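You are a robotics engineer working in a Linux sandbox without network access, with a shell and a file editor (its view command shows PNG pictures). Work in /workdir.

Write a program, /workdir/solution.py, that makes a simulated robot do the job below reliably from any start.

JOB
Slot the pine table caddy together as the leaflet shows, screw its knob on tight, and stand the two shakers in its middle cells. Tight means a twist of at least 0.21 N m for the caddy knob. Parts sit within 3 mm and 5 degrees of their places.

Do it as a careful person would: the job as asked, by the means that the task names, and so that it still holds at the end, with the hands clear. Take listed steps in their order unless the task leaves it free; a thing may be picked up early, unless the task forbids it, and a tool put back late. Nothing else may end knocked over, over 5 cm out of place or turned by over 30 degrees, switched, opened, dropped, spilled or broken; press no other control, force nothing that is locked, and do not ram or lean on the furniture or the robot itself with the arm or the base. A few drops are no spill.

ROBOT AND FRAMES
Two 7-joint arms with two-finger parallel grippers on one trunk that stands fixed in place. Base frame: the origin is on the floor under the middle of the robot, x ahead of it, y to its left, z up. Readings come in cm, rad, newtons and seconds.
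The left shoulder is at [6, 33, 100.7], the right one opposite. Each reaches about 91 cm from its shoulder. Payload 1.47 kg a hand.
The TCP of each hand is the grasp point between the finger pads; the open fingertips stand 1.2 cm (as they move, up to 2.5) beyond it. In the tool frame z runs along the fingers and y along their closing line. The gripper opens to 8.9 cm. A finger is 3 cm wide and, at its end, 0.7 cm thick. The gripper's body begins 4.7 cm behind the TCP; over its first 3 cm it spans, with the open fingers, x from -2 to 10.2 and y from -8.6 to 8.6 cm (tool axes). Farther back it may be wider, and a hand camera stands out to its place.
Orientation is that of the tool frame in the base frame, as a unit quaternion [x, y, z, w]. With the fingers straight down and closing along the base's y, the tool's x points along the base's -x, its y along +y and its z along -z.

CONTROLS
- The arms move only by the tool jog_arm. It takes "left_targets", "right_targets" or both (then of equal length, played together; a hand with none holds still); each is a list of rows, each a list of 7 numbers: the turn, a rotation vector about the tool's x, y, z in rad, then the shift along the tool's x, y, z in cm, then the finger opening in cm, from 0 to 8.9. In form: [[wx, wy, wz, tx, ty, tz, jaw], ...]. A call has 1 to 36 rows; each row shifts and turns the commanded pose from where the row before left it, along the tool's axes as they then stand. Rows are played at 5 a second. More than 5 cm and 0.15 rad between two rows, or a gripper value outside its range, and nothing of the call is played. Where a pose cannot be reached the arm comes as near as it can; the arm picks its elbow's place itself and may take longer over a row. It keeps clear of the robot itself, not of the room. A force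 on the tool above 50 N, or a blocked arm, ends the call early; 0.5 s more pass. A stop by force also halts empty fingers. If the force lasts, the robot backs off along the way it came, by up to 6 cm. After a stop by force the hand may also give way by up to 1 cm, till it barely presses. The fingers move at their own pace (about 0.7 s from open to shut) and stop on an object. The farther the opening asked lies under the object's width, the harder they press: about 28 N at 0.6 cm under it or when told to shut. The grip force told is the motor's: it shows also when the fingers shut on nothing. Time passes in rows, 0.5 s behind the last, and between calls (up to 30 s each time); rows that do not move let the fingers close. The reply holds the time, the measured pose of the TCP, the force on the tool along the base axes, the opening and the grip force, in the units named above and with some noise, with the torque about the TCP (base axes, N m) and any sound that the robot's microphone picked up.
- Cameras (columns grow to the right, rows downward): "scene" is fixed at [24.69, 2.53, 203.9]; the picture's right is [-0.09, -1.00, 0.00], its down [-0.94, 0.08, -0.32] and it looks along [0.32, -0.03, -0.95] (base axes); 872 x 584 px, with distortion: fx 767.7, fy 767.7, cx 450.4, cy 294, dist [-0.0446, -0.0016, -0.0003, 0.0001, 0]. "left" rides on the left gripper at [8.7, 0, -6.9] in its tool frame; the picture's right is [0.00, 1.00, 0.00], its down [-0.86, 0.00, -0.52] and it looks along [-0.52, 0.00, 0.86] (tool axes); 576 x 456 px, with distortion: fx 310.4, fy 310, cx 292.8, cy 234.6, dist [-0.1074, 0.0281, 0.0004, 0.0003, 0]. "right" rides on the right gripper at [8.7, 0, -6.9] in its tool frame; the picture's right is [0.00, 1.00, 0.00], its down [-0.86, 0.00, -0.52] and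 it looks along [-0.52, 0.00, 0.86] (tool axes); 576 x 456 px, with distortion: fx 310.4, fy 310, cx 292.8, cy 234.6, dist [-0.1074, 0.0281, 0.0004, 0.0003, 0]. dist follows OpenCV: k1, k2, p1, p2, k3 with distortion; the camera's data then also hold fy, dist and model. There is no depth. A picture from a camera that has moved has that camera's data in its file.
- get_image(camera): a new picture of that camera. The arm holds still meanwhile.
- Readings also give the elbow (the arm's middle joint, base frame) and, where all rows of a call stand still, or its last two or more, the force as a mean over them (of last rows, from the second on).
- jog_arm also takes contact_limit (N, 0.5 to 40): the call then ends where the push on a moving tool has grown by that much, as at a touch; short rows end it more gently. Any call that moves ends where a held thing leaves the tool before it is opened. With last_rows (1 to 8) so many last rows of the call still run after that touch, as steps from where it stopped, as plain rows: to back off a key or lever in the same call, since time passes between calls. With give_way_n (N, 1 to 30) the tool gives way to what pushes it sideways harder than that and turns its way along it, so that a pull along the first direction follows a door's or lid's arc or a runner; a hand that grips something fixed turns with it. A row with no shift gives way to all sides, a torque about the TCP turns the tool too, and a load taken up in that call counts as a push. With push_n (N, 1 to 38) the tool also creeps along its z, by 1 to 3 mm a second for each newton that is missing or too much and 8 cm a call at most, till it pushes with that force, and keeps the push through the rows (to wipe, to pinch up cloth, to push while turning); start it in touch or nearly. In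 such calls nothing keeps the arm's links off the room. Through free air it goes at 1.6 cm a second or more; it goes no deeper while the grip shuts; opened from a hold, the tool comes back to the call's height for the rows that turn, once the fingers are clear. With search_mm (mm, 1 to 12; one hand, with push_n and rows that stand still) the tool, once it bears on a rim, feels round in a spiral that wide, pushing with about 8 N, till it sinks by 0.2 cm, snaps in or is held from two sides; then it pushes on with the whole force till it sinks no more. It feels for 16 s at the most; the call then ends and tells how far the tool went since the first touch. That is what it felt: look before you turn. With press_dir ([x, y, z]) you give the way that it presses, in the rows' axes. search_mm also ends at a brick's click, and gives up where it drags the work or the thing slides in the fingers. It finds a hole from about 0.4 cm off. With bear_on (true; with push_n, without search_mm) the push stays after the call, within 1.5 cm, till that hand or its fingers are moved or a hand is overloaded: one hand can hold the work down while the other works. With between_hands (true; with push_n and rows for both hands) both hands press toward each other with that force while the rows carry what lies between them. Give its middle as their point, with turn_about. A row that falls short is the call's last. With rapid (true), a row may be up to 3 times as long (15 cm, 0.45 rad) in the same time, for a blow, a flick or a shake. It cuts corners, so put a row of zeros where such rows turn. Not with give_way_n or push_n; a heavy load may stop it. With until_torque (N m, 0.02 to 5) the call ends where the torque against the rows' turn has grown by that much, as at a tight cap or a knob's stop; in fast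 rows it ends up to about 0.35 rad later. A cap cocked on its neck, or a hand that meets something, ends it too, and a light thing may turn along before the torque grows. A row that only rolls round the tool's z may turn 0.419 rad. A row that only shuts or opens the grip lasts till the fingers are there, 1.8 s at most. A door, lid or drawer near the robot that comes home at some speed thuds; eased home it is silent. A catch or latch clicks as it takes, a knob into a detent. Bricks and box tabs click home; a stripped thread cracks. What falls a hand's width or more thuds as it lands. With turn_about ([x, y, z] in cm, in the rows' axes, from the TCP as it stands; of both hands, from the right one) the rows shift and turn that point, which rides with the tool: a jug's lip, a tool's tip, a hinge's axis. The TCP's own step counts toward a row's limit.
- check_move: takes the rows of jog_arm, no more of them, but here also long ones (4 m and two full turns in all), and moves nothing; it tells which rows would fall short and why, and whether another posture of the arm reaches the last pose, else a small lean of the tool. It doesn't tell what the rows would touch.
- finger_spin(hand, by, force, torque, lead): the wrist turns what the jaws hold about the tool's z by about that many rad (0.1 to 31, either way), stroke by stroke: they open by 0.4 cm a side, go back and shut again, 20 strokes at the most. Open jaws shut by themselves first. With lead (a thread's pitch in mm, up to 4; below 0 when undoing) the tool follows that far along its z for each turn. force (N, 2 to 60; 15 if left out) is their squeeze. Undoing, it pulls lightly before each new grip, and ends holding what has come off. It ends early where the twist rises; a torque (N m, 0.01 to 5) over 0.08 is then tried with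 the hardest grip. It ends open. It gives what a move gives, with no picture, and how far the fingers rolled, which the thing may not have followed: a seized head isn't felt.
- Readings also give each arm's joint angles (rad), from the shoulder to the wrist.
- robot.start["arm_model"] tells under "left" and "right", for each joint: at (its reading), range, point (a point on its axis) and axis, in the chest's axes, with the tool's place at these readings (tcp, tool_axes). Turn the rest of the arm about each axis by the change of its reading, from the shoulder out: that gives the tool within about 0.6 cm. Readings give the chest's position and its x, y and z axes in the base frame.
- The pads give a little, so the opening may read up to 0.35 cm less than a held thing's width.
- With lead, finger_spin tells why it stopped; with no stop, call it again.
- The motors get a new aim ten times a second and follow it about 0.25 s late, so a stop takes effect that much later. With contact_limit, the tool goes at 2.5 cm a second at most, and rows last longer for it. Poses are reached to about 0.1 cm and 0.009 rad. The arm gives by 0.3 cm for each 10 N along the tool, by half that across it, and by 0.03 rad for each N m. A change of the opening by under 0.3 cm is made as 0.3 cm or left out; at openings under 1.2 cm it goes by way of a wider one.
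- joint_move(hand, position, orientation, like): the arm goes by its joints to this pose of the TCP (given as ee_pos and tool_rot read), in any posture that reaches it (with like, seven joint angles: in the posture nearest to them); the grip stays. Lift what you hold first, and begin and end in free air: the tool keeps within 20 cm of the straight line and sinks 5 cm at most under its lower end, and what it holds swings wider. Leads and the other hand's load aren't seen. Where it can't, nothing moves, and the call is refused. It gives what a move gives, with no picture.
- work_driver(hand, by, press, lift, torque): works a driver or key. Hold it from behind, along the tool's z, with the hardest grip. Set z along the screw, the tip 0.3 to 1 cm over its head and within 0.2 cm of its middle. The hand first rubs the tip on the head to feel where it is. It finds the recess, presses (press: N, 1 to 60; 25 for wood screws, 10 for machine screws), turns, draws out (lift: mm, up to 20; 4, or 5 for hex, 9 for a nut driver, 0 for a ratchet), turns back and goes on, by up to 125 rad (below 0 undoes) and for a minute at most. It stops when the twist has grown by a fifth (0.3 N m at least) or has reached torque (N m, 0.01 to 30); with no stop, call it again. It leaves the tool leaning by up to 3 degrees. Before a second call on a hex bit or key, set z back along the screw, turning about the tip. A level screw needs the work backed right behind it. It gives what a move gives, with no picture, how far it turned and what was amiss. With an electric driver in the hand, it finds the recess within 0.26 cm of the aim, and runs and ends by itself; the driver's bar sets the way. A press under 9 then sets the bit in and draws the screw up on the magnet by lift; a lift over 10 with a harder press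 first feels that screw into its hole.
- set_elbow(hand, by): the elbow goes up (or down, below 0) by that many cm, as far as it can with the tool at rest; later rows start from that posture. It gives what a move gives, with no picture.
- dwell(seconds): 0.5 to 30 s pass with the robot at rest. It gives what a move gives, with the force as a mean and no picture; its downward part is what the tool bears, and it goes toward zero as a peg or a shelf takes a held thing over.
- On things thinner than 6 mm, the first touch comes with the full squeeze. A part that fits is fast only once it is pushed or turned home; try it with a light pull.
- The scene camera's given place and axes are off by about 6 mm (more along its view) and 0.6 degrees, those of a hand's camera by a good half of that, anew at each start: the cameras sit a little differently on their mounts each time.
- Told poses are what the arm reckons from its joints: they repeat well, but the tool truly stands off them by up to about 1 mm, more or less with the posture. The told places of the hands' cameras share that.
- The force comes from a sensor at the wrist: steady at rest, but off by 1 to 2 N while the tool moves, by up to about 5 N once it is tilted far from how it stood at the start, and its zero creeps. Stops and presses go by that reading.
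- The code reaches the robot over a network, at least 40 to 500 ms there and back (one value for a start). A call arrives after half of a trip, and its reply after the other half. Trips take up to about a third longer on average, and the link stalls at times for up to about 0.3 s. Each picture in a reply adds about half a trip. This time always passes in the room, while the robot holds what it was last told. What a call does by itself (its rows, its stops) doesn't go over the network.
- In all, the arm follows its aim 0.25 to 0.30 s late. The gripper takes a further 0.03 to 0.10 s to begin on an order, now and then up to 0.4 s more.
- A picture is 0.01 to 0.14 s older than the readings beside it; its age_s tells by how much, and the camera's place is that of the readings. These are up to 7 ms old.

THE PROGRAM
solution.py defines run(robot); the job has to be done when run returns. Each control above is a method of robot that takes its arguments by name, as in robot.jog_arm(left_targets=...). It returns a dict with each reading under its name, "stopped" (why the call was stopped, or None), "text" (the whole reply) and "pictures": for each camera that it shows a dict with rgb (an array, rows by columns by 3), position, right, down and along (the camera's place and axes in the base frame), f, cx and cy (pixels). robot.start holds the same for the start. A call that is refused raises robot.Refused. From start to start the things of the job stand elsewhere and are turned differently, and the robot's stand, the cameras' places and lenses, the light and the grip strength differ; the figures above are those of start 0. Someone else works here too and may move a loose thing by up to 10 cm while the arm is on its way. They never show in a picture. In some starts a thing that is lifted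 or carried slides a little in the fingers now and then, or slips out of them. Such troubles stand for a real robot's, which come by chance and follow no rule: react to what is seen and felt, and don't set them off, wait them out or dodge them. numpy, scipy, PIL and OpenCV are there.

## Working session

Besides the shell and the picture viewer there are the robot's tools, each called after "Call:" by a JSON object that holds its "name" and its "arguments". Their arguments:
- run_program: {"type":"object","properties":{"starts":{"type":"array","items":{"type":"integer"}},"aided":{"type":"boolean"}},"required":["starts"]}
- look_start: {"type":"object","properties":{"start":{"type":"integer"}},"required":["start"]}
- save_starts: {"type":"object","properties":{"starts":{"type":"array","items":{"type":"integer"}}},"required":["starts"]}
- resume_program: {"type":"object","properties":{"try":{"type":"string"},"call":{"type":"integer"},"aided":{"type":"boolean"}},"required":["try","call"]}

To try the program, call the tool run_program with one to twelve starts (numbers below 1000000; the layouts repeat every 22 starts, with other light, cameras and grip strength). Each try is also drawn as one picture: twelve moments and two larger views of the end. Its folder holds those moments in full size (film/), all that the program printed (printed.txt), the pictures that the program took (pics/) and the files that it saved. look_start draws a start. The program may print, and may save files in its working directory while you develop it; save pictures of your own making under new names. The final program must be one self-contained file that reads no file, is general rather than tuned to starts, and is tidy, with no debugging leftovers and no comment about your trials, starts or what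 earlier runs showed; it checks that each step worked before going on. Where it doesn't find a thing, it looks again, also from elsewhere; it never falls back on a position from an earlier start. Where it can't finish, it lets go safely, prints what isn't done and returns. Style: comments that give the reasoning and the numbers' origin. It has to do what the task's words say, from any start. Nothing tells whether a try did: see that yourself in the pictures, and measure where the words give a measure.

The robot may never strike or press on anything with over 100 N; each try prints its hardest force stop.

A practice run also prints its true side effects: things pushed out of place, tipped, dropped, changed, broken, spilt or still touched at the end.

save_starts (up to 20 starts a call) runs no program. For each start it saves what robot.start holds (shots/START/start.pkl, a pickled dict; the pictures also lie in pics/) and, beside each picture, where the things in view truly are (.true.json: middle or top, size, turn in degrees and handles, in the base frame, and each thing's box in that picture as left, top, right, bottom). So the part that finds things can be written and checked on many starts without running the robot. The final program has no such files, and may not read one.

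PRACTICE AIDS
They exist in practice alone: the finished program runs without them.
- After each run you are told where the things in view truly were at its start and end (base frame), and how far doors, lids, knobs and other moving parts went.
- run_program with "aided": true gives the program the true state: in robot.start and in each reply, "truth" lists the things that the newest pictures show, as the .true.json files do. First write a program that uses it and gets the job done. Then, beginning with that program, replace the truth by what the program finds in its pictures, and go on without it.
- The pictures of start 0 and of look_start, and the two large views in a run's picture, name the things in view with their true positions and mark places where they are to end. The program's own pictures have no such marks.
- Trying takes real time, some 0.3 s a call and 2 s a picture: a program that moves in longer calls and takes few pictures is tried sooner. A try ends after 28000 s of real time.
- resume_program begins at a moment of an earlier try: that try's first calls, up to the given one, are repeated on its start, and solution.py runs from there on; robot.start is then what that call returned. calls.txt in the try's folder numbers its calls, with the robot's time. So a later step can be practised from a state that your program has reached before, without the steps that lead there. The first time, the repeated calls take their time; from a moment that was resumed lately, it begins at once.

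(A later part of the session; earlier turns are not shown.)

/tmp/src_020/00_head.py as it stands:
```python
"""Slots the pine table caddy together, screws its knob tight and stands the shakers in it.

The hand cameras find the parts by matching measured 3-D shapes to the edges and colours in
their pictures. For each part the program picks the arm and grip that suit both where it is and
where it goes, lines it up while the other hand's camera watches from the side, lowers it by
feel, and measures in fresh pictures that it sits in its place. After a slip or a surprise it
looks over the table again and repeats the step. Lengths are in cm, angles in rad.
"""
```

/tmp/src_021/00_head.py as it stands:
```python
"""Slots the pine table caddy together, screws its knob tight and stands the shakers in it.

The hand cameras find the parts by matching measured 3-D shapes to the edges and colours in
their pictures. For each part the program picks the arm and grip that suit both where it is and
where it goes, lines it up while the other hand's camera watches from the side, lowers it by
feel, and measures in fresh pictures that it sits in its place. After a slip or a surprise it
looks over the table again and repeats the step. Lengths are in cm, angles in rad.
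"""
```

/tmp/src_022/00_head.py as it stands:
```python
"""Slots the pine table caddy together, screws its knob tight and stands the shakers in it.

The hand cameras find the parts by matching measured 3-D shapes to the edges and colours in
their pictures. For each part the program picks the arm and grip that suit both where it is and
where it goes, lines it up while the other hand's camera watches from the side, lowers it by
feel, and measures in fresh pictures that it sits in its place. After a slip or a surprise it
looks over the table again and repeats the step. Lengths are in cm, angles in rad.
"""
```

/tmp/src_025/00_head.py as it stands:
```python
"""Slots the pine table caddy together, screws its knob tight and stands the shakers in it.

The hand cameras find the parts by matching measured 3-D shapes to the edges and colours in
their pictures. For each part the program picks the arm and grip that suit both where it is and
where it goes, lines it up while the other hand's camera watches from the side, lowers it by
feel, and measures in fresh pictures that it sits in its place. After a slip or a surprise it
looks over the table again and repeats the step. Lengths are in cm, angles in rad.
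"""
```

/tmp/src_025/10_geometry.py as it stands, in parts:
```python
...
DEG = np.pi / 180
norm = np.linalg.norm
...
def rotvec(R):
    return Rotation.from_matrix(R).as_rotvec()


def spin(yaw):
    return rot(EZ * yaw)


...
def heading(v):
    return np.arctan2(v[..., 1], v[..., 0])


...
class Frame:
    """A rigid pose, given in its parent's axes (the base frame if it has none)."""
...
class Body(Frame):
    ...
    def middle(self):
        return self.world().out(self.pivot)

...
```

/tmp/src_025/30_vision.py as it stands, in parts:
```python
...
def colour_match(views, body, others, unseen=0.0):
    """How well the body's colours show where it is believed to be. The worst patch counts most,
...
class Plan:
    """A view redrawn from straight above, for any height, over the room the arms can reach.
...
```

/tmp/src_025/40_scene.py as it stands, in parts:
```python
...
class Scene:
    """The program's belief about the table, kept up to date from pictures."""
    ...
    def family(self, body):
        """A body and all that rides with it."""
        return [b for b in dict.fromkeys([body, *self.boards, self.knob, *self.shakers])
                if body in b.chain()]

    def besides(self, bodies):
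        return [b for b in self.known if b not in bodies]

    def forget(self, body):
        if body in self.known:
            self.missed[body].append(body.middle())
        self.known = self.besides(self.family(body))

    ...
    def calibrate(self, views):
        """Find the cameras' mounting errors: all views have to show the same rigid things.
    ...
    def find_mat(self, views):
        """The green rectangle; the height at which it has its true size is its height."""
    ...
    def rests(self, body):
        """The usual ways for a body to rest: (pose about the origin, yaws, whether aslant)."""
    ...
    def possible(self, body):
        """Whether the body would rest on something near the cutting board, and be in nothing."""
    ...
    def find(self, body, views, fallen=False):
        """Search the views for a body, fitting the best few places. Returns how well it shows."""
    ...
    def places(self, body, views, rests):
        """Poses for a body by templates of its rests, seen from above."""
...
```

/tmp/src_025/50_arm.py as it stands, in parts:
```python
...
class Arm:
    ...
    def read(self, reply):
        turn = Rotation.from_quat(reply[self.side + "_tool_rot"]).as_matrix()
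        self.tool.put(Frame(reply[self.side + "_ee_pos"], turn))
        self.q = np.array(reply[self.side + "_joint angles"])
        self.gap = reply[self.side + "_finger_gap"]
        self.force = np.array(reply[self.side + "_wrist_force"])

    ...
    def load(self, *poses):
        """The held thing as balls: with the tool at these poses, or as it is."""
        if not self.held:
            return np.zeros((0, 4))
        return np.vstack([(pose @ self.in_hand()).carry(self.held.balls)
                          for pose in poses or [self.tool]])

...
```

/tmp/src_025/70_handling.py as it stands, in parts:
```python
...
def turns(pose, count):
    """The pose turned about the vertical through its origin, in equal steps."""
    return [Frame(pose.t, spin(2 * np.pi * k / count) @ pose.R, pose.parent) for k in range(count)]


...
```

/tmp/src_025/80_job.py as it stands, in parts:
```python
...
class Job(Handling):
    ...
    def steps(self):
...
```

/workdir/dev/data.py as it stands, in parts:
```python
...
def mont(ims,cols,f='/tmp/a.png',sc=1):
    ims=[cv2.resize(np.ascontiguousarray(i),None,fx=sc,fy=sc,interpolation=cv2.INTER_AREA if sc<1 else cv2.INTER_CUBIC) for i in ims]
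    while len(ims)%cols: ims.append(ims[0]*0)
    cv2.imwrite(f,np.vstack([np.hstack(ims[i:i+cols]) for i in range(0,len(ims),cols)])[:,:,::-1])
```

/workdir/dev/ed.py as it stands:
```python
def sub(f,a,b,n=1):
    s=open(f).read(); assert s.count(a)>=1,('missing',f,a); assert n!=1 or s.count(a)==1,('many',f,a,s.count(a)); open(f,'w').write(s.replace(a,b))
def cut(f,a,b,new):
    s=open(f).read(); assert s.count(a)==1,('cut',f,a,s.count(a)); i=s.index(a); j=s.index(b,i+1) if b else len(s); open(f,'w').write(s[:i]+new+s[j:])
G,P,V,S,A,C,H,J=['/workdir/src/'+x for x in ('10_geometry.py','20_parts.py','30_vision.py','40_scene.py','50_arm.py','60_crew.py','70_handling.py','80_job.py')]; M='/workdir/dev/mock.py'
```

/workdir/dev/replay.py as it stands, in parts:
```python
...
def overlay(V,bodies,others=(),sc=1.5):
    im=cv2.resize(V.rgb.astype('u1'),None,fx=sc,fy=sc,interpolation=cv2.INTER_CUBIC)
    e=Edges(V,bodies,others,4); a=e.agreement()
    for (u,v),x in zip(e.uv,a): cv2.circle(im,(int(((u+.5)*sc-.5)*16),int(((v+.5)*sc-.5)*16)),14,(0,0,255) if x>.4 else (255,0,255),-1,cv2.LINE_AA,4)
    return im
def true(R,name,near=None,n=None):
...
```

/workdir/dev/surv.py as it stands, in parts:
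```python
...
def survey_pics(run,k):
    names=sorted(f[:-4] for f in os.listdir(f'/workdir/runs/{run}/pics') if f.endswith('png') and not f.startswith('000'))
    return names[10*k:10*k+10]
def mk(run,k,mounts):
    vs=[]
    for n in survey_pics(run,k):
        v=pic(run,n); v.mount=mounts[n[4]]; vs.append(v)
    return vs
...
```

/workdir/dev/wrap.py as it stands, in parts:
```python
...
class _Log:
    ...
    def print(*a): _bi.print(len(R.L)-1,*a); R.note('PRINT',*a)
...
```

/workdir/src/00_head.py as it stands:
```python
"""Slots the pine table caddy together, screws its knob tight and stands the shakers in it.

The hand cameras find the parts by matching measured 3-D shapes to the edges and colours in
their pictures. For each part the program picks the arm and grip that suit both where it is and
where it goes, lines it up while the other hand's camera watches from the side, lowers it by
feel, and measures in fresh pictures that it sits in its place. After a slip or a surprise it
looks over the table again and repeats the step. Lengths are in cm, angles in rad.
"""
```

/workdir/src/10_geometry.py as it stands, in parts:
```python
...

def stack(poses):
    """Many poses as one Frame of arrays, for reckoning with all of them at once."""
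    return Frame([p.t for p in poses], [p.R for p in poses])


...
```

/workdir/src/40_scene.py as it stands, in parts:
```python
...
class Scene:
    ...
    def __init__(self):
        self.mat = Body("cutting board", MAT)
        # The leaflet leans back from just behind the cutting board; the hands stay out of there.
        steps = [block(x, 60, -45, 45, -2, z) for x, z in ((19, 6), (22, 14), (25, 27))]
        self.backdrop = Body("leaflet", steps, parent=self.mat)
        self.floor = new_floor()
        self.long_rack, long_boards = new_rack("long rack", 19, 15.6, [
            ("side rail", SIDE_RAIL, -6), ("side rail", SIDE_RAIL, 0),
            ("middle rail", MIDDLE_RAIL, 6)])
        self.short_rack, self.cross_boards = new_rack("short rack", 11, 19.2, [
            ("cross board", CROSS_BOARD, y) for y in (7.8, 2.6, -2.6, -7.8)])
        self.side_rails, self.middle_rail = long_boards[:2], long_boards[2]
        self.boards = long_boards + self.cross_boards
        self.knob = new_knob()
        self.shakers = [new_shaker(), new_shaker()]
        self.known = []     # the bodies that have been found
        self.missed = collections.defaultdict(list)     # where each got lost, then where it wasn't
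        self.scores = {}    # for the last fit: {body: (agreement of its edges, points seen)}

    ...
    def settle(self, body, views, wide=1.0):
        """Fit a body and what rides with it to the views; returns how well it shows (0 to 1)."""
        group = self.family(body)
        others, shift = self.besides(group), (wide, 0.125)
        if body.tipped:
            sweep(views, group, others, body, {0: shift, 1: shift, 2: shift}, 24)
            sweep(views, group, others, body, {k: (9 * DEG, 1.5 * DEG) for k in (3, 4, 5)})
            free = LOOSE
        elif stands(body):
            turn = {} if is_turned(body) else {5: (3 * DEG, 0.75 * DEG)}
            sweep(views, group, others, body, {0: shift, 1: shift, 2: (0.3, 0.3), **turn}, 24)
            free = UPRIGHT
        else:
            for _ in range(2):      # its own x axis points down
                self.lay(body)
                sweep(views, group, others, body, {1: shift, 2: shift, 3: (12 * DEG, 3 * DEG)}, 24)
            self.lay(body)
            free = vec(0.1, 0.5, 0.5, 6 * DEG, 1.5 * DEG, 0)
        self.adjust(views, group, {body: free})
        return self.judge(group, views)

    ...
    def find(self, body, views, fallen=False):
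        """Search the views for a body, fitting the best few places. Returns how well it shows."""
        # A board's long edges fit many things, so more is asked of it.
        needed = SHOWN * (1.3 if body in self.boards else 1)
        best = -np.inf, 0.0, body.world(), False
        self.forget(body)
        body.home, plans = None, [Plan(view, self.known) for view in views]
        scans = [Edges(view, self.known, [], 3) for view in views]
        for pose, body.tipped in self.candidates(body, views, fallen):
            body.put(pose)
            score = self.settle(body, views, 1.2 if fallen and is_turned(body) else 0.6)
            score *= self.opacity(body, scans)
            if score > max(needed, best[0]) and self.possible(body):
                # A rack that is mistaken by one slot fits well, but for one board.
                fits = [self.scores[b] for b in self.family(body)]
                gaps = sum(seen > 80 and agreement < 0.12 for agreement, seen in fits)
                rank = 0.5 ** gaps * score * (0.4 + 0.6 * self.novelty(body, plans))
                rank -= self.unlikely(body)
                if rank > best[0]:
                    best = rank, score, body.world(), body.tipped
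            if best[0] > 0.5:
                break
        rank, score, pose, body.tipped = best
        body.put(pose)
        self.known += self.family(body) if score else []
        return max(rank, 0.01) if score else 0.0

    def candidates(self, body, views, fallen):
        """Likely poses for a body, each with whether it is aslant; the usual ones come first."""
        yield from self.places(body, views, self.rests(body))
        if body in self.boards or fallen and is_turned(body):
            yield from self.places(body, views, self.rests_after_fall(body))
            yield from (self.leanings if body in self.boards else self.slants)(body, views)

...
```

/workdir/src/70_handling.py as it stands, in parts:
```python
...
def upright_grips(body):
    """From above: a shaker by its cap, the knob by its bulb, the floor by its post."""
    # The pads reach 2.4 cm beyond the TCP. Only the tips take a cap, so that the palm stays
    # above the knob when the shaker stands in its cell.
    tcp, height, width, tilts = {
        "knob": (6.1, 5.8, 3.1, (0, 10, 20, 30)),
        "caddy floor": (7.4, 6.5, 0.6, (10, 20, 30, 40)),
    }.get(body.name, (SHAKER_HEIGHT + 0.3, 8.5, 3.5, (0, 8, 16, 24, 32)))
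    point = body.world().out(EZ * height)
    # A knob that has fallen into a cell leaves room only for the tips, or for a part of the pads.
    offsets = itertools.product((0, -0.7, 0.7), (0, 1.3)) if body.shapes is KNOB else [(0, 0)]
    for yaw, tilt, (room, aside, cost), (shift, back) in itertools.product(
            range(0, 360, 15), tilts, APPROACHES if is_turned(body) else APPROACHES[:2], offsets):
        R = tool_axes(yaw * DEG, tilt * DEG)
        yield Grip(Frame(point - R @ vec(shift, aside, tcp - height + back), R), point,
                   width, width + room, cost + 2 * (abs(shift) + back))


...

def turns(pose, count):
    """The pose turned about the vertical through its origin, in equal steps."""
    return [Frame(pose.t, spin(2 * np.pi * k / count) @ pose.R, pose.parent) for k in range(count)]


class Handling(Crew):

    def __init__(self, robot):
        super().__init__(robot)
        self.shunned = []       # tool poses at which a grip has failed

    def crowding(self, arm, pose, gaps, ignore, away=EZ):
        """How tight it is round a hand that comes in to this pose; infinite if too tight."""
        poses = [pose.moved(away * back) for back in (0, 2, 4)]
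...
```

View /tmp/a.png

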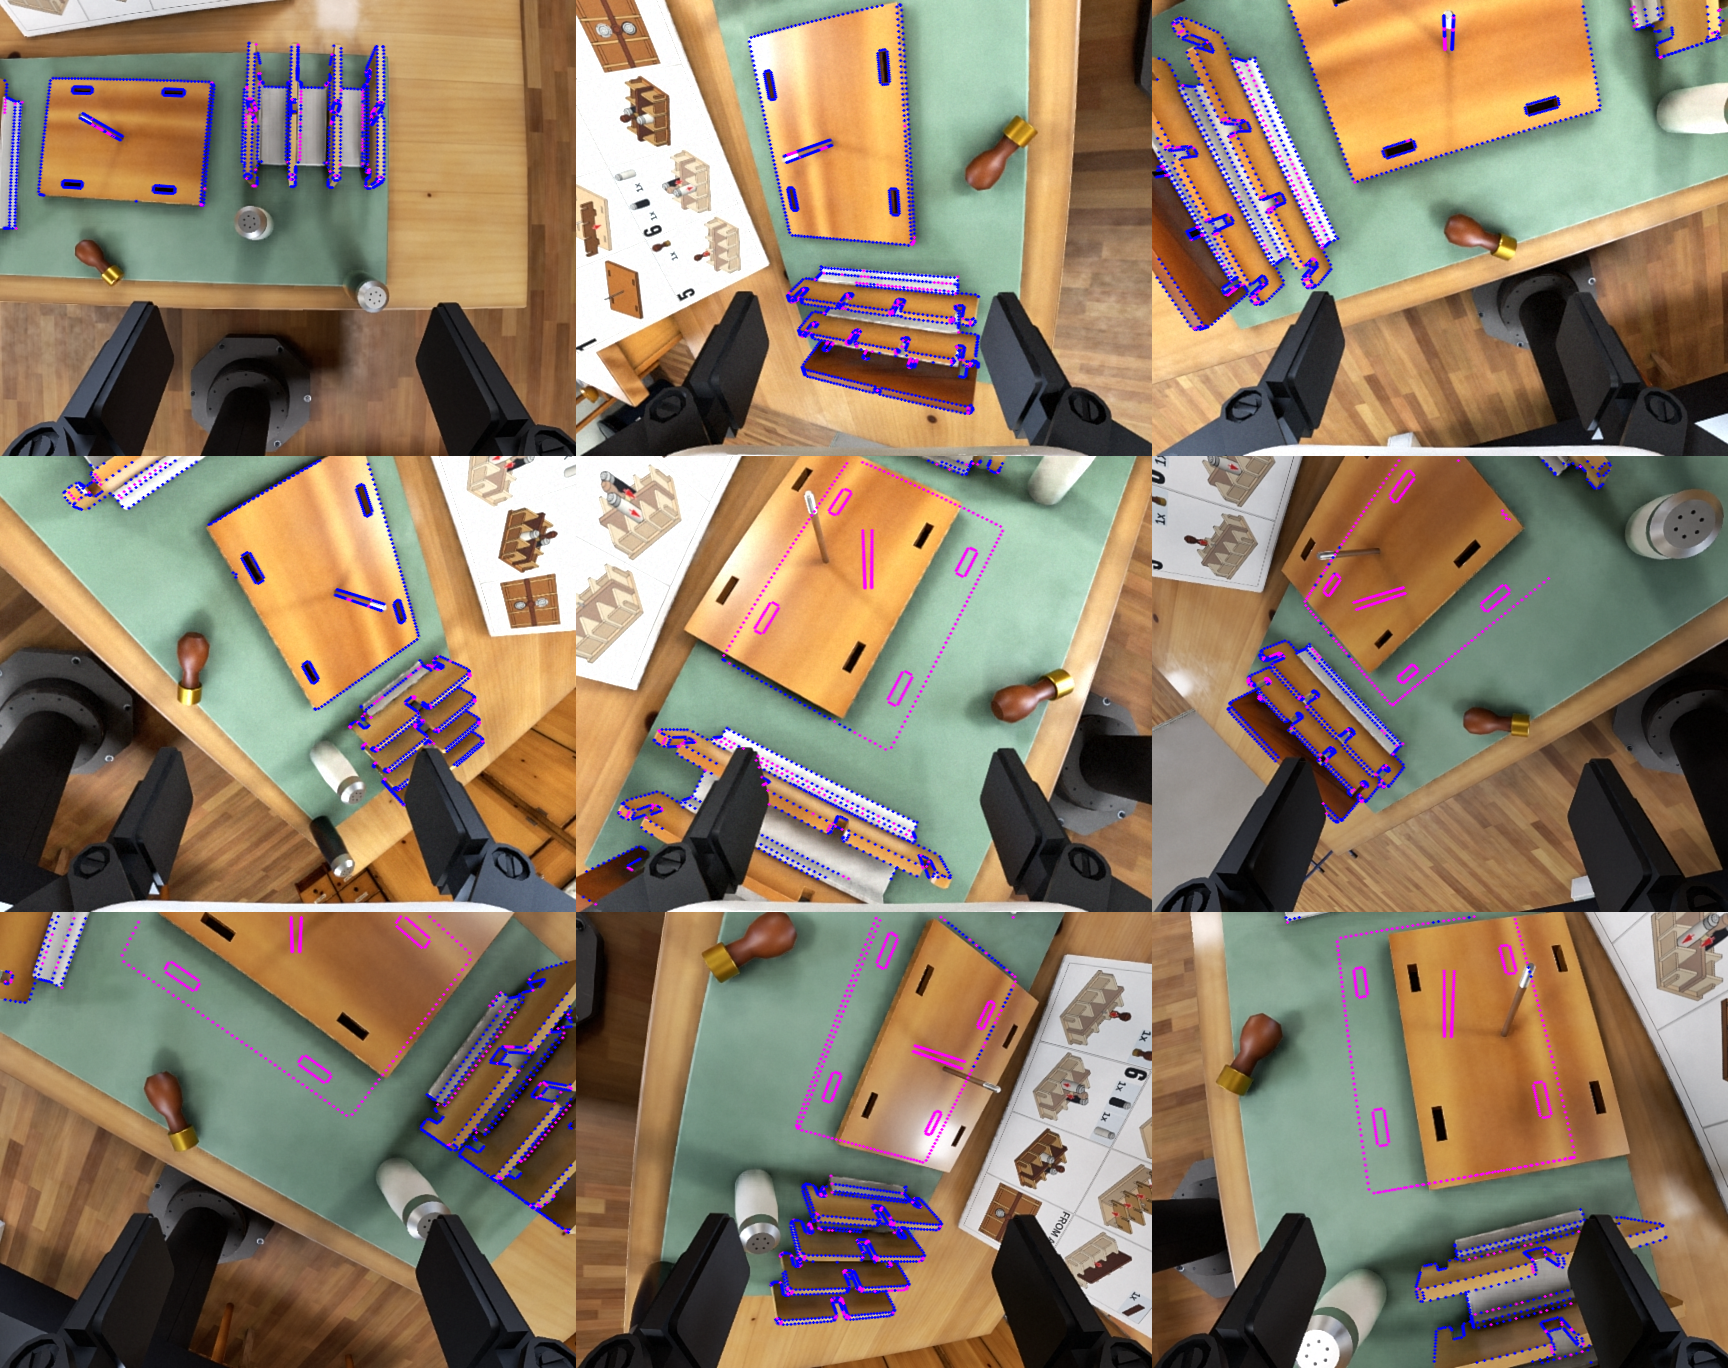

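```bash
cd /workdir; cat > /tmp/e.py <<'E'
exec(open('/workdir/dev/ed.py').read())
sub(S,'''        self.forget(body)
        body.home, plans = None, [Plan(view, self.known) for view in views]
''','''        group = self.family(body)
        self.known, body.home = self.besides(group), None
        plans = [Plan(view, self.known) for view in views]
''')
sub(S,"fits = [self.scores[b] for b in self.family(body)]","fits = [self.scores[b] for b in group]")
sub(S,'''            if best[0] > 0.5:
                break
''','''            if best[0] > 0.5 and not group[1:]:     # rows of like boards fit in several ways
                break
''')
sub(S,"self.known += self.family(body) if score else []","self.known += group if score else []")
sub(S,'''        yield from self.places(body, views, self.rests(body))
''','''        for pose, tipped in self.places(body, views, self.rests(body)):
            # From above, the long rack looks much the same when it is turned by half.
            yield from ((turned, tipped) for turned in turns(pose, 1 + (body is self.long_rack)))
''')
cut(H,'''def turns(pose, count):''','''class Handling''','')
sub(G,'''def stack(poses):''','''def turns(pose, count):
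    """The pose turned about the vertical through its origin, in equal steps."""
    return [Frame(pose.t, spin(2 * np.pi * k / count) @ pose.R, pose.parent) for k in range(count)]


def stack(poses):''')
E
python /tmp/e.py; cat > dev/survs.py <<'E'
"""python dev/survs.py RUN[:k] ...: the survey's vision on a run's pictures, against the layout's truth"""
exec(open('/workdir/dev/surv.py').read())
for a in sys.argv[1:]:
    run,k=(a+':0').split(':')[:2]; n=int(run.split('start')[1])%22
    T=json.load(open(f'/workdir/shots/{n}/pics/000_scene.true.json')); T=T if isinstance(T,list) else T['things']
    mounts={'l':Frame(),'r':Frame()}; s=Scene(); views=mk(run,int(k),mounts); t0=time.process_time()
    def err(b,name): return min(norm((b.middle()-t['centre'])[:2]) for t in T if t['name']==name)
    def errs(): return '%.1f %.1f %.1f'%(err(s.floor,'caddy floor'),err(s.middle_rail,'middle rail'),max(err(b,'cross board') for b in s.cross_boards))
    out=[a]
    if not s.find_mat(views[:2]): print(a,'no mat'); continue
    r=[s.find(b,views[:2]) for b in (s.floor,s.long_rack,s.short_rack)]; out.append('find '+' '.join('%.2f'%x for x in r)+' err '+errs())
    if not all(r): print(*out); continue
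    for i in range(3):
        m0=[m.t.copy() for m in mounts.values()]; sc=s.calibrate(views); d=max(norm(m.t-x) for m,x in zip(mounts.values(),m0))
        out.append('| '+' '.join('%.2f'%x for x in sc.values())+' z%.2f d%.2f'%(s.floor.t[2],d))
        if d<0.1: break
    print(*out,'err',errs(),'cpu%.0f'%(time.process_time()-t0),flush=True)
E
L=$(ls runs | grep -E '^(019|020|021|025)_'); (echo 025_start107:1 025_start107:2 025_start103:1 025_start103:2 025_start104:1 $L | xargs -n 27 -P 2 python dev/survs.py > /tmp/surv1.txt 2>&1 &) ; sleep 570; cat /tmp/surv1.txt
```

```text
025_start107:1 find 0.82 0.68 0.69 err 0.2 0.3 0.1 | 0.82 0.65 0.67 z74.69 d0.37 | 0.82 0.65 0.67 z74.69 d0.01 err 0.0 0.1 0.0 cpu17
020_start88 find 0.73 0.73 0.72 err 0.5 0.3 0.9 | 0.83 0.37 0.72 z74.72 d0.70 | 0.83 0.37 0.72 z74.75 d0.04 err 0.0 0.0 0.1 cpu17
020_start89 find 0.58 0.59 0.67 err 1.5 1.3 1.3 | 0.82 0.71 0.68 z74.84 d0.75 | 0.82 0.71 0.68 z74.85 d0.01 err 0.1 0.1 0.1 cpu13
025_start107:2 find 0.78 0.71 0.68 err 0.4 0.5 0.3 | 0.82 0.67 0.67 z74.72 d0.35 | 0.82 0.67 0.67 z74.72 d0.00 err 0.0 0.1 0.1 cpu14
021_start100 find 0.76 0.68 0.56 err 0.4 0.3 0.8 | 0.83 0.40 0.67 z74.82 d1.23 | 0.83 0.41 0.67 z74.83 d0.02 err 0.0 0.1 0.0 cpu12
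025_start103:1 find 0.62 0.36 0.74 err 0.7 17.5 0.8 | 0.79 0.08 0.70 z74.64 d0.39 | 0.79 0.11 0.70 z74.66 d0.08 err 0.1 17.4 0.1 cpu13
021_start101 find 0.80 0.64 0.67 err 0.3 0.2 0.6 | 0.80 0.66 0.64 z74.76 d0.37 | 0.80 0.66 0.64 z74.76 d0.00 err 0.0 0.1 0.1 cpu15
021_start90 find 0.69 0.64 0.70 err 0.3 0.3 0.9 | 0.84 0.68 0.67 z74.66 d0.34 | 0.84 0.68 0.67 z74.66 d0.00 err 0.0 0.0 0.2 cpu15
025_start103:2 find 0.68 0.00 0.53 err 0.2 72.1 0.7
025_start104:1 find 0.00 0.50 0.65 err 73.8 4.0 2.5
019_start66 find 0.77 0.62 0.62 err 0.1 0.4 0.6 | 0.82 0.66 0.34 z74.76 d0.39 | 0.82 0.66 0.34 z74.76 d0.00 err 0.0 0.1 0.7 cpu16
021_start91 find 0.79 0.66 0.64 err 0.3 0.1 0.3 | 0.81 0.68 0.67 z74.75 d0.69 | 0.81 0.69 0.67 z74.75 d0.00 err 0.0 0.1 0.1 cpu15
019_start67 find 0.60 0.61 0.70 err 1.4 1.2 1.7 | 0.85 0.73 0.71 z74.75 d0.53 | 0.85 0.73 0.71 z74.75 d0.00 err 0.1 0.1 0.1 cpu16
021_start92 find 0.77 0.67 0.70 err 0.5 0.4 0.7 | 0.74 0.65 0.39 z74.83 d0.95 | 0.75 0.64 0.66 z74.83 d0.05 err 0.1 0.1 0.1 cpu15
019_start68 find 0.78 0.71 0.71 err 0.2 0.4 0.4 | 0.83 0.72 0.64 z74.72 d0.74 | 0.83 0.72 0.64 z74.72 d0.00 err 0.1 0.0 0.2 cpu13
019_start69 find 0.73 0.61 0.70 err 0.5 0.6 0.7 | 0.82 0.71 0.70 z74.77 d0.41 | 0.82 0.71 0.70 z74.77 d0.00 err 0.1 0.1 0.1 cpu14
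021_start93 find 0.67 0.72 0.57 err 0.3 0.2 0.7 | 0.87 0.72 0.40 z74.71 d0.33 | 0.87 0.72 0.61 z74.76 d0.10 err 0.1 0.1 0.2 cpu16
021_start94 find 0.79 0.66 0.71 err 0.2 0.3 0.6 | 0.80 0.69 0.73 z74.83 d0.51 | 0.80 0.69 0.73 z74.83 d0.00 err 0.1 0.1 0.1 cpu11
019_start70 find 0.59 0.53 0.65 err 0.8 0.4 0.8 | 0.86 0.70 0.73 z74.67 d0.57 | 0.86 0.70 0.73 z74.64 d0.04 err 0.1 0.0 0.2 cpu14
021_start95 find 0.74 0.59 0.68 err 0.6 0.7 0.5 | 0.83 0.69 0.67 z74.76 d0.50 | 0.83 0.69 0.67 z74.77 d0.00 err 0.1 0.1 0.1 cpu15
019_start71 find 0.50 0.68 0.42 err 2.2 2.1 1.8 | 0.67 0.71 0.22 z74.87 d0.37 | 0.85 0.73 0.46 z74.72 d0.48 | 0.85 0.73 0.44 z74.70 d0.01 err 0.0 0.1 1.3 cpu18
021_start96 find 0.65 0.63 0.68 err 0.7 0.6 0.7 | 0.80 0.72 0.66 z74.70 d0.61 | 0.80 0.72 0.66 z74.72 d0.03 err 0.1 0.1 0.2 cpu11
019_start72 find 0.83 0.58 0.72 err 0.5 0.5 0.9 | 0.82 0.63 0.72 z74.66 d0.47 | 0.82 0.63 0.72 z74.66 d0.01 err 0.1 0.1 0.1 cpu11
021_start97 find 0.80 0.72 0.63 err 0.3 0.4 0.4 | 0.88 0.73 0.73 z74.89 d0.69 | 0.88 0.73 0.73 z74.89 d0.00 err 0.1 0.1 0.1 cpu11
019_start73 find 0.72 0.62 0.69 err 0.7 0.6 0.7 | 0.81 0.63 0.65 z74.63 d0.52 | 0.81 0.63 0.65 z74.63 d0.00 err 0.1 0.1 0.2 cpu11
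021_start98 find 0.65 0.68 0.67 err 0.4 0.6 0.4 | 0.84 0.69 0.72 z74.72 d0.30 | 0.84 0.69 0.72 z74.75 d0.06 err 0.1 0.0 0.1 cpu12
019_start74 find 0.65 0.58 0.68 err 1.2 1.4 1.3 | 0.84 0.74 0.63 z74.64 d1.00 | 0.84 0.74 0.63 z74.66 d0.02 err 0.0 0.0 0.1 cpu12
021_start99 find 0.85 0.73 0.76 err 0.3 0.2 0.6 | 0.86 0.71 0.73 z74.80 d0.99 | 0.86 0.71 0.73 z74.79 d0.00 err 0.1 0.0 0.1 cpu16
019_start75 find 0.72 0.69 0.59 err 0.3 0.2 0.3 | 0.79 0.70 0.70 z74.83 d0.52 | 0.79 0.70 0.70 z74.84 d0.00 err 0.1 0.0 0.1 cpu18
025_start102 find 0.75 0.60 0.69 err 0.6 0.7 0.4 | 0.80 0.62 0.67 z74.71 d0.61 | 0.80 0.62 0.66 z74.71 d0.00 err 0.0 0.1 0.1 cpu15
019_start76 find 0.64 0.69 0.59 err 0.1 0.5 0.8 | 0.83 0.35 0.71 z74.75 d0.29 | 0.83 0.35 0.72 z74.79 d0.07 err 0.1 0.1 0.2 cpu17
025_start103 find 0.58 0.55 0.73 err 1.0 1.9 1.4 | 0.66 0.31 0.59 z73.94 d0.94 | 0.81 0.37 0.69 z74.63 d0.76 | 0.81 0.37 0.69 z74.66 d0.05 err 0.1 0.1 0.1 cpu19
019_start77 find 0.85 0.66 0.71 err 0.1 0.2 0.6 | 0.83 0.69 0.68 z74.70 d0.29 | 0.83 0.69 0.70 z74.70 d0.00 err 0.0 0.1 0.2 cpu16
020_start78 find 0.54 0.61 0.52 err 0.3 0.5 0.7 | 0.84 0.37 0.71 z74.81 d0.58 | 0.83 0.37 0.71 z74.75 d0.08 err 0.0 0.0 0.1 cpu12
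025_start104 find 0.81 0.68 0.73 err 0.2 0.2 0.8 | 0.42 0.71 0.74 z74.52 d0.97 | 0.43 0.71 0.75 z74.49 d0.11 | 0.43 0.71 0.75 z74.50 d0.00 err 0.2 0.2 0.1 cpu16
025_start105 find 0.54 0.64 0.70 err 0.8 1.1 1.0 | 0.85 0.74 0.76 z74.76 d0.76 | 0.85 0.74 0.75 z74.76 d0.01 err 0.1 0.1 0.1 cpu11
020_start79 find 0.79 0.67 0.74 err 0.7 0.6 0.9 | 0.86 0.72 0.74 z74.80 d0.59 | 0.86 0.72 0.75 z74.80 d0.02 err 0.1 0.1 0.1 cpu12
020_start80 find 0.78 0.63 0.72 err 0.4 0.4 0.3 | 0.81 0.67 0.68 z74.60 d0.59 | 0.81 0.67 0.68 z74.60 d0.01 err 0.1 0.2 0.1 cpu12
025_start106 find 0.00 0.70 0.61 err 65.4 1.0 1.0
025_start107 find 0.81 0.68 0.69 err 0.3 0.5 0.4 | 0.81 0.66 0.66 z74.71 d0.37 | 0.81 0.66 0.67 z74.71 d0.00 err 0.0 0.1 0.0 cpu16
025_start108 find 0.70 0.54 0.71 err 0.4 0.7 0.5 | 0.83 0.61 0.62 z74.75 d0.59 | 0.83 0.62 0.62 z74.75 d0.00 err 0.1 0.1 0.1 cpu14
020_start81 find 0.70 0.00 0.72 err 0.6 72.8 0.7
020_start82 find 0.81 0.65 0.73 err 0.2 0.5 0.4 | 0.81 0.67 0.75 z74.66 d0.24 | 0.81 0.67 0.75 z74.66 d0.00 err 0.1 0.0 0.1 cpu18
025_start109 find 0.80 0.67 0.69 err 0.3 0.5 0.6 | 0.80 0.69 0.64 z74.68 d0.60 | 0.80 0.69 0.64 z74.68 d0.00 err 0.0 0.0 0.1 cpu11
025_start110 find 0.78 0.63 0.68 err 0.3 0.4 0.3 | 0.86 0.68 0.66 z74.77 d0.40 | 0.86 0.68 0.66 z74.77 d0.00 err 0.0 0.0 0.1 cpu14
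020_start83 find 0.00 0.57 0.61 err 76.2 1.1 2.4
020_start84 find 0.00 0.67 0.62 err 65.4 0.3 0.5
020_start85 find 0.77 0.67 0.64 err 0.1 0.2 0.2 | 0.75 0.66 0.63 z74.78 d0.55 | 0.75 0.66 0.63 z74.78 d0.01 err 0.1 0.1 0.1 cpu12
025_start111 find 0.61 0.61 0.69 err 1.3 1.2 1.4 | 0.84 0.71 0.68 z74.71 d0.39 | 0.85 0.71 0.68 z74.73 d0.02 err 0.0 0.0 0.1 cpu16
020_start86 find 0.82 0.69 0.72 err 0.5 0.5 0.5 | 0.83 0.74 0.72 z74.68 d0.84 | 0.83 0.74 0.71 z74.69 d0.00 err 0.1 0.1 0.1 cpu15
025_start112 find 0.82 0.69 0.70 err 0.2 0.1 0.4 | 0.82 0.70 0.68 z74.62 d0.67 | 0.82 0.70 0.68 z74.62 d0.00 err 0.1 0.0 0.0 cpu16
020_start87 find 0.80 0.68 0.75 err 0.4 0.4 0.6 | 0.85 0.73 0.74 z74.77 d0.50 | 0.85 0.73 0.74 z74.78 d0.00 err 0.0 0.2 0.1 cpu15
025_start113 find 0.76 0.65 0.67 err 0.6 0.5 0.7 | 0.86 0.71 0.65 z74.77 d0.31 | 0.86 0.71 0.65 z74.77 d0.00 err 0.0 0.1 0.1 cpu12
```

```bash
cd /workdir; cat > /tmp/s4.py <<'E'
exec(open('/workdir/dev/surv.py').read())
ims=[]
for a in sys.argv[1:]:
    run,k=(a+':0').split(':')[:2]; n=int(run.split('start')[1])%22
    T=json.load(open(f'/workdir/shots/{n}/pics/000_scene.true.json')); T=T if isinstance(T,list) else T['things']
    mounts={'l':Frame(),'r':Frame()}; s=Scene(); views=mk(run,int(k),mounts)[:2]; s.find_mat(views)
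    print(a,survey_pics(run,int(k))[:4],'mat',s.mat.t,[np.r_[v.slack.t,rotvec(v.slack.R)/DEG] for v in views],[t['centre'] for t in T if t['name'] in('caddy floor','side rail')])
    st=s.settle
    def settle(b,v,w):
        t0=b.t.copy(); x=st(b,v,w); log.append(f'   {b.name} {t0} {b.t} %.0f sc %.2f e %.2f col %.2f {s.possible(b)}'%(heading(b.R[:,0])/DEG,x,s.scores[b][0],colour_match(v,b,s.known))); return x
    s.settle=settle
    for b in (s.floor,s.long_rack):
        log=[]; r=s.find(b,views)
        if r<0.4: print('\n'.join(log) or '   no candidates')
    ims+=[overlay(v,s.known,[],1) for v in views]
mont(ims,4,'/tmp/a.png',0.8)
E
python /tmp/s4.py 025_start106 020_start83 020_start84 025_start104:1 020_start81 025_start103:1
```

```text
025_start106 ['004_left', '005_right', '008_left', '009_right'] mat [69.36  7.54 74.54] [array([ 0.44,  0.47, -0.35, -1.06, -0.13, -0.05]), array([-0.5 , -0.53,  0.32, -1.4 ,  1.29,  0.55])] [[65.3, 3.2, 79.7], [71.1, 34.1, 78.0], [70.9, 28.1, 78.0]]
   caddy floor [64.8   2.4  74.54] [64.67  2.56 74.86] -1 sc 0.58 e 0.59 col 0.76 True
   caddy floor [65.2   2.8  74.54] [64.67  2.56 74.86] 179 sc 0.58 e 0.59 col 0.76 True
   caddy floor [64.8   4.8  74.54] [64.95  4.49 74.16] -1 sc 0.16 e 0.27 col 0.41 True
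   caddy floor [78.4   2.4  74.54] [78.17  2.33 74.64] -1 sc 0.23 e 0.28 col 0.52 True
020_start83 ['004_left', '005_right', '009_left', '012_left'] mat [69.98  6.76 75.6 ] [array([-0.9 , -0.7 ,  0.88, -0.56,  2.73, -0.37]), array([ 0.7 ,  0.69, -0.92,  0.6 ,  2.74, -0.36])] [[74.8, 14.3, 79.7], [71.1, 35.2, 78.0], [70.9, 29.2, 78.0]]
   caddy floor [74.4 13.6 75.6] [74.51 13.4  75.61] 174 sc 0.43 e 0.44 col 0.61 True
   caddy floor [74.  10.4 75.6] [73.33 10.09 75.99] 175 sc 0.19 e 0.34 col 0.41 True
   caddy floor [72.8 31.2 75.6] [73.02 30.69 75.32] 179 sc 0.05 e 0.41 col 0.21 True
   caddy floor [72.8 36.  75.6] [73.14 35.88 75.24] -2 sc 0.28 e 0.38 col 0.49 True
020_start84 ['004_left', '005_right', '009_left', '012_left'] mat [70.02  7.72 74.92] [array([ 0.59,  0.8 ,  0.61,  0.36, -0.4 , -0.13]), array([-0.64, -0.8 , -0.63, -1.03,  1.76,  0.93])] [[65.3, 3.2, 79.7], [71.1, 34.1, 78.0], [70.9, 28.1, 78.0]]
   caddy floor [65.2   3.2  74.92] [65.48  2.97 74.72] -1 sc 0.65 e 0.66 col 0.91 True
   caddy floor [65.6   2.8  74.92] [65.48  2.97 74.72] 179 sc 0.65 e 0.66 col 0.91 True
   caddy floor [65.2   5.6  74.92] [65.56  5.18 74.69] -2 sc 0.16 e 0.28 col 0.42 True
   caddy floor [78.8   3.2  74.92] [79.1   2.66 74.61] -1 sc 0.29 e 0.30 col 0.58 True
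025_start104:1 ['032_left', '033_right', '037_left', '038_right'] mat [69.98  4.17 76.01] [array([-0.7 , -0.55,  0.06, -0.78,  2.79, -0.16]), array([ 0.52,  0.56, -0.07,  0.79,  2.82, -0.41])] [[73.4, 8.0, 79.7], [70.5, 32.9, 78.0], [70.4, 26.9, 78.0]]
   caddy floor [77.6   6.   76.01] [76.95  6.42 76.38] 88 sc 0.22 e 0.32 col 0.47 True
   caddy floor [77.2   4.   76.01] [77.35  3.32 75.62] 88 sc 0.28 e 0.36 col 0.51 True
   caddy floor [75.2   6.4  76.01] [75.3   6.57 76.44] 86 sc 0.08 e 0.21 col 0.32 True
   caddy floor [74.8   3.2  76.01] [74.52  2.87 76.38] 87 sc 0.02 e 0.21 col 0.20 True
020_start81 ['004_left', '005_right', '009_left', '012_left'] mat [69.76 -6.07 74.78] [array([-0.39, -0.25,  0.46,  0.06,  0.34, -0.28]), array([ 0.4 ,  0.28, -0.47,  0.58, -0.03,  0.03])] [[74.2, -3.1, 79.7], [68.6, 22.8, 78.0], [68.7, 16.8, 78.0]]
   long rack [68.8  23.2  74.78] [69.03 22.86 74.42] 1 sc 0.66 e 0.59 col 0.50 True
   long rack [68.8  23.2  74.78] [68.99 23.06 75.07] -179 sc 0.50 e 0.71 col 0.50 True
   long rack [71.2  23.2  74.78] [71.14 23.04 74.59] 1 sc 0.39 e 0.44 col 0.50 True
   long rack [71.2  23.2  74.78] [70.1  23.07 75.12] -179 sc 0.39 e 0.52 col 0.60 True
   long rack [66.4  23.2  74.78] [66.84 22.9  74.56] 1 sc 0.41 e 0.47 col 0.50 True
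   long rack [66.4  23.2  74.78] [66.34 23.   74.94] -178 sc 0.35 e 0.53 col 0.60 True
   long rack [ 75.6  -31.2   74.78] [ 75.26 -31.29  74.64] 2 sc 0.26 e 0.31 col 1.00 True
   long rack [ 75.6  -31.2   74.78] [ 74.77 -31.43  74.65] -179 sc 0.27 e 0.27 col 1.00 True
025_start103:1 ['032_left', '033_right', '037_left', '038_right'] mat [69.04 -7.35 74.42] [array([-0.84,  0.08, -0.11,  0.  , -0.03,  0.05]), array([ 0.89, -0.09,  0.1 , -0.35, -0.5 ,  0.03])] [[74.2, -3.1, 79.7], [68.6, 22.8, 78.0], [68.7, 16.8, 78.0]]
   long rack [68.4  23.6  74.42] [68.4  23.41 74.23] 1 sc 0.60 e 0.60 col 0.50 True
   long rack [68.4  23.6  74.42] [68.37 23.45 73.99] -179 sc 0.42 e 0.58 col 0.50 True
   long rack [70.8  23.6  74.42] [70.54 23.48 74.24] 1 sc 0.40 e 0.46 col 0.50 True
   long rack [70.8  23.6  74.42] [70.4  23.59 74.47] -179 sc 0.37 e 0.46 col 0.50 True
   long rack [66.   23.6  74.42] [65.9  23.37 74.26] 1 sc 0.41 e 0.51 col 0.57 True
   long rack [66.   23.6  74.42] [65.06 23.41 74.01] -179 sc 0.35 e 0.48 col 0.50 True
   long rack [68.8  18.   74.42] [68.57 17.32 74.12] -179 sc 0.36 e 0.31 col 0.45 True
   long rack [68.8  18.   74.42] [68.45 17.27 74.67] 0 sc 0.30 e 0.29 col 0.45 True
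```

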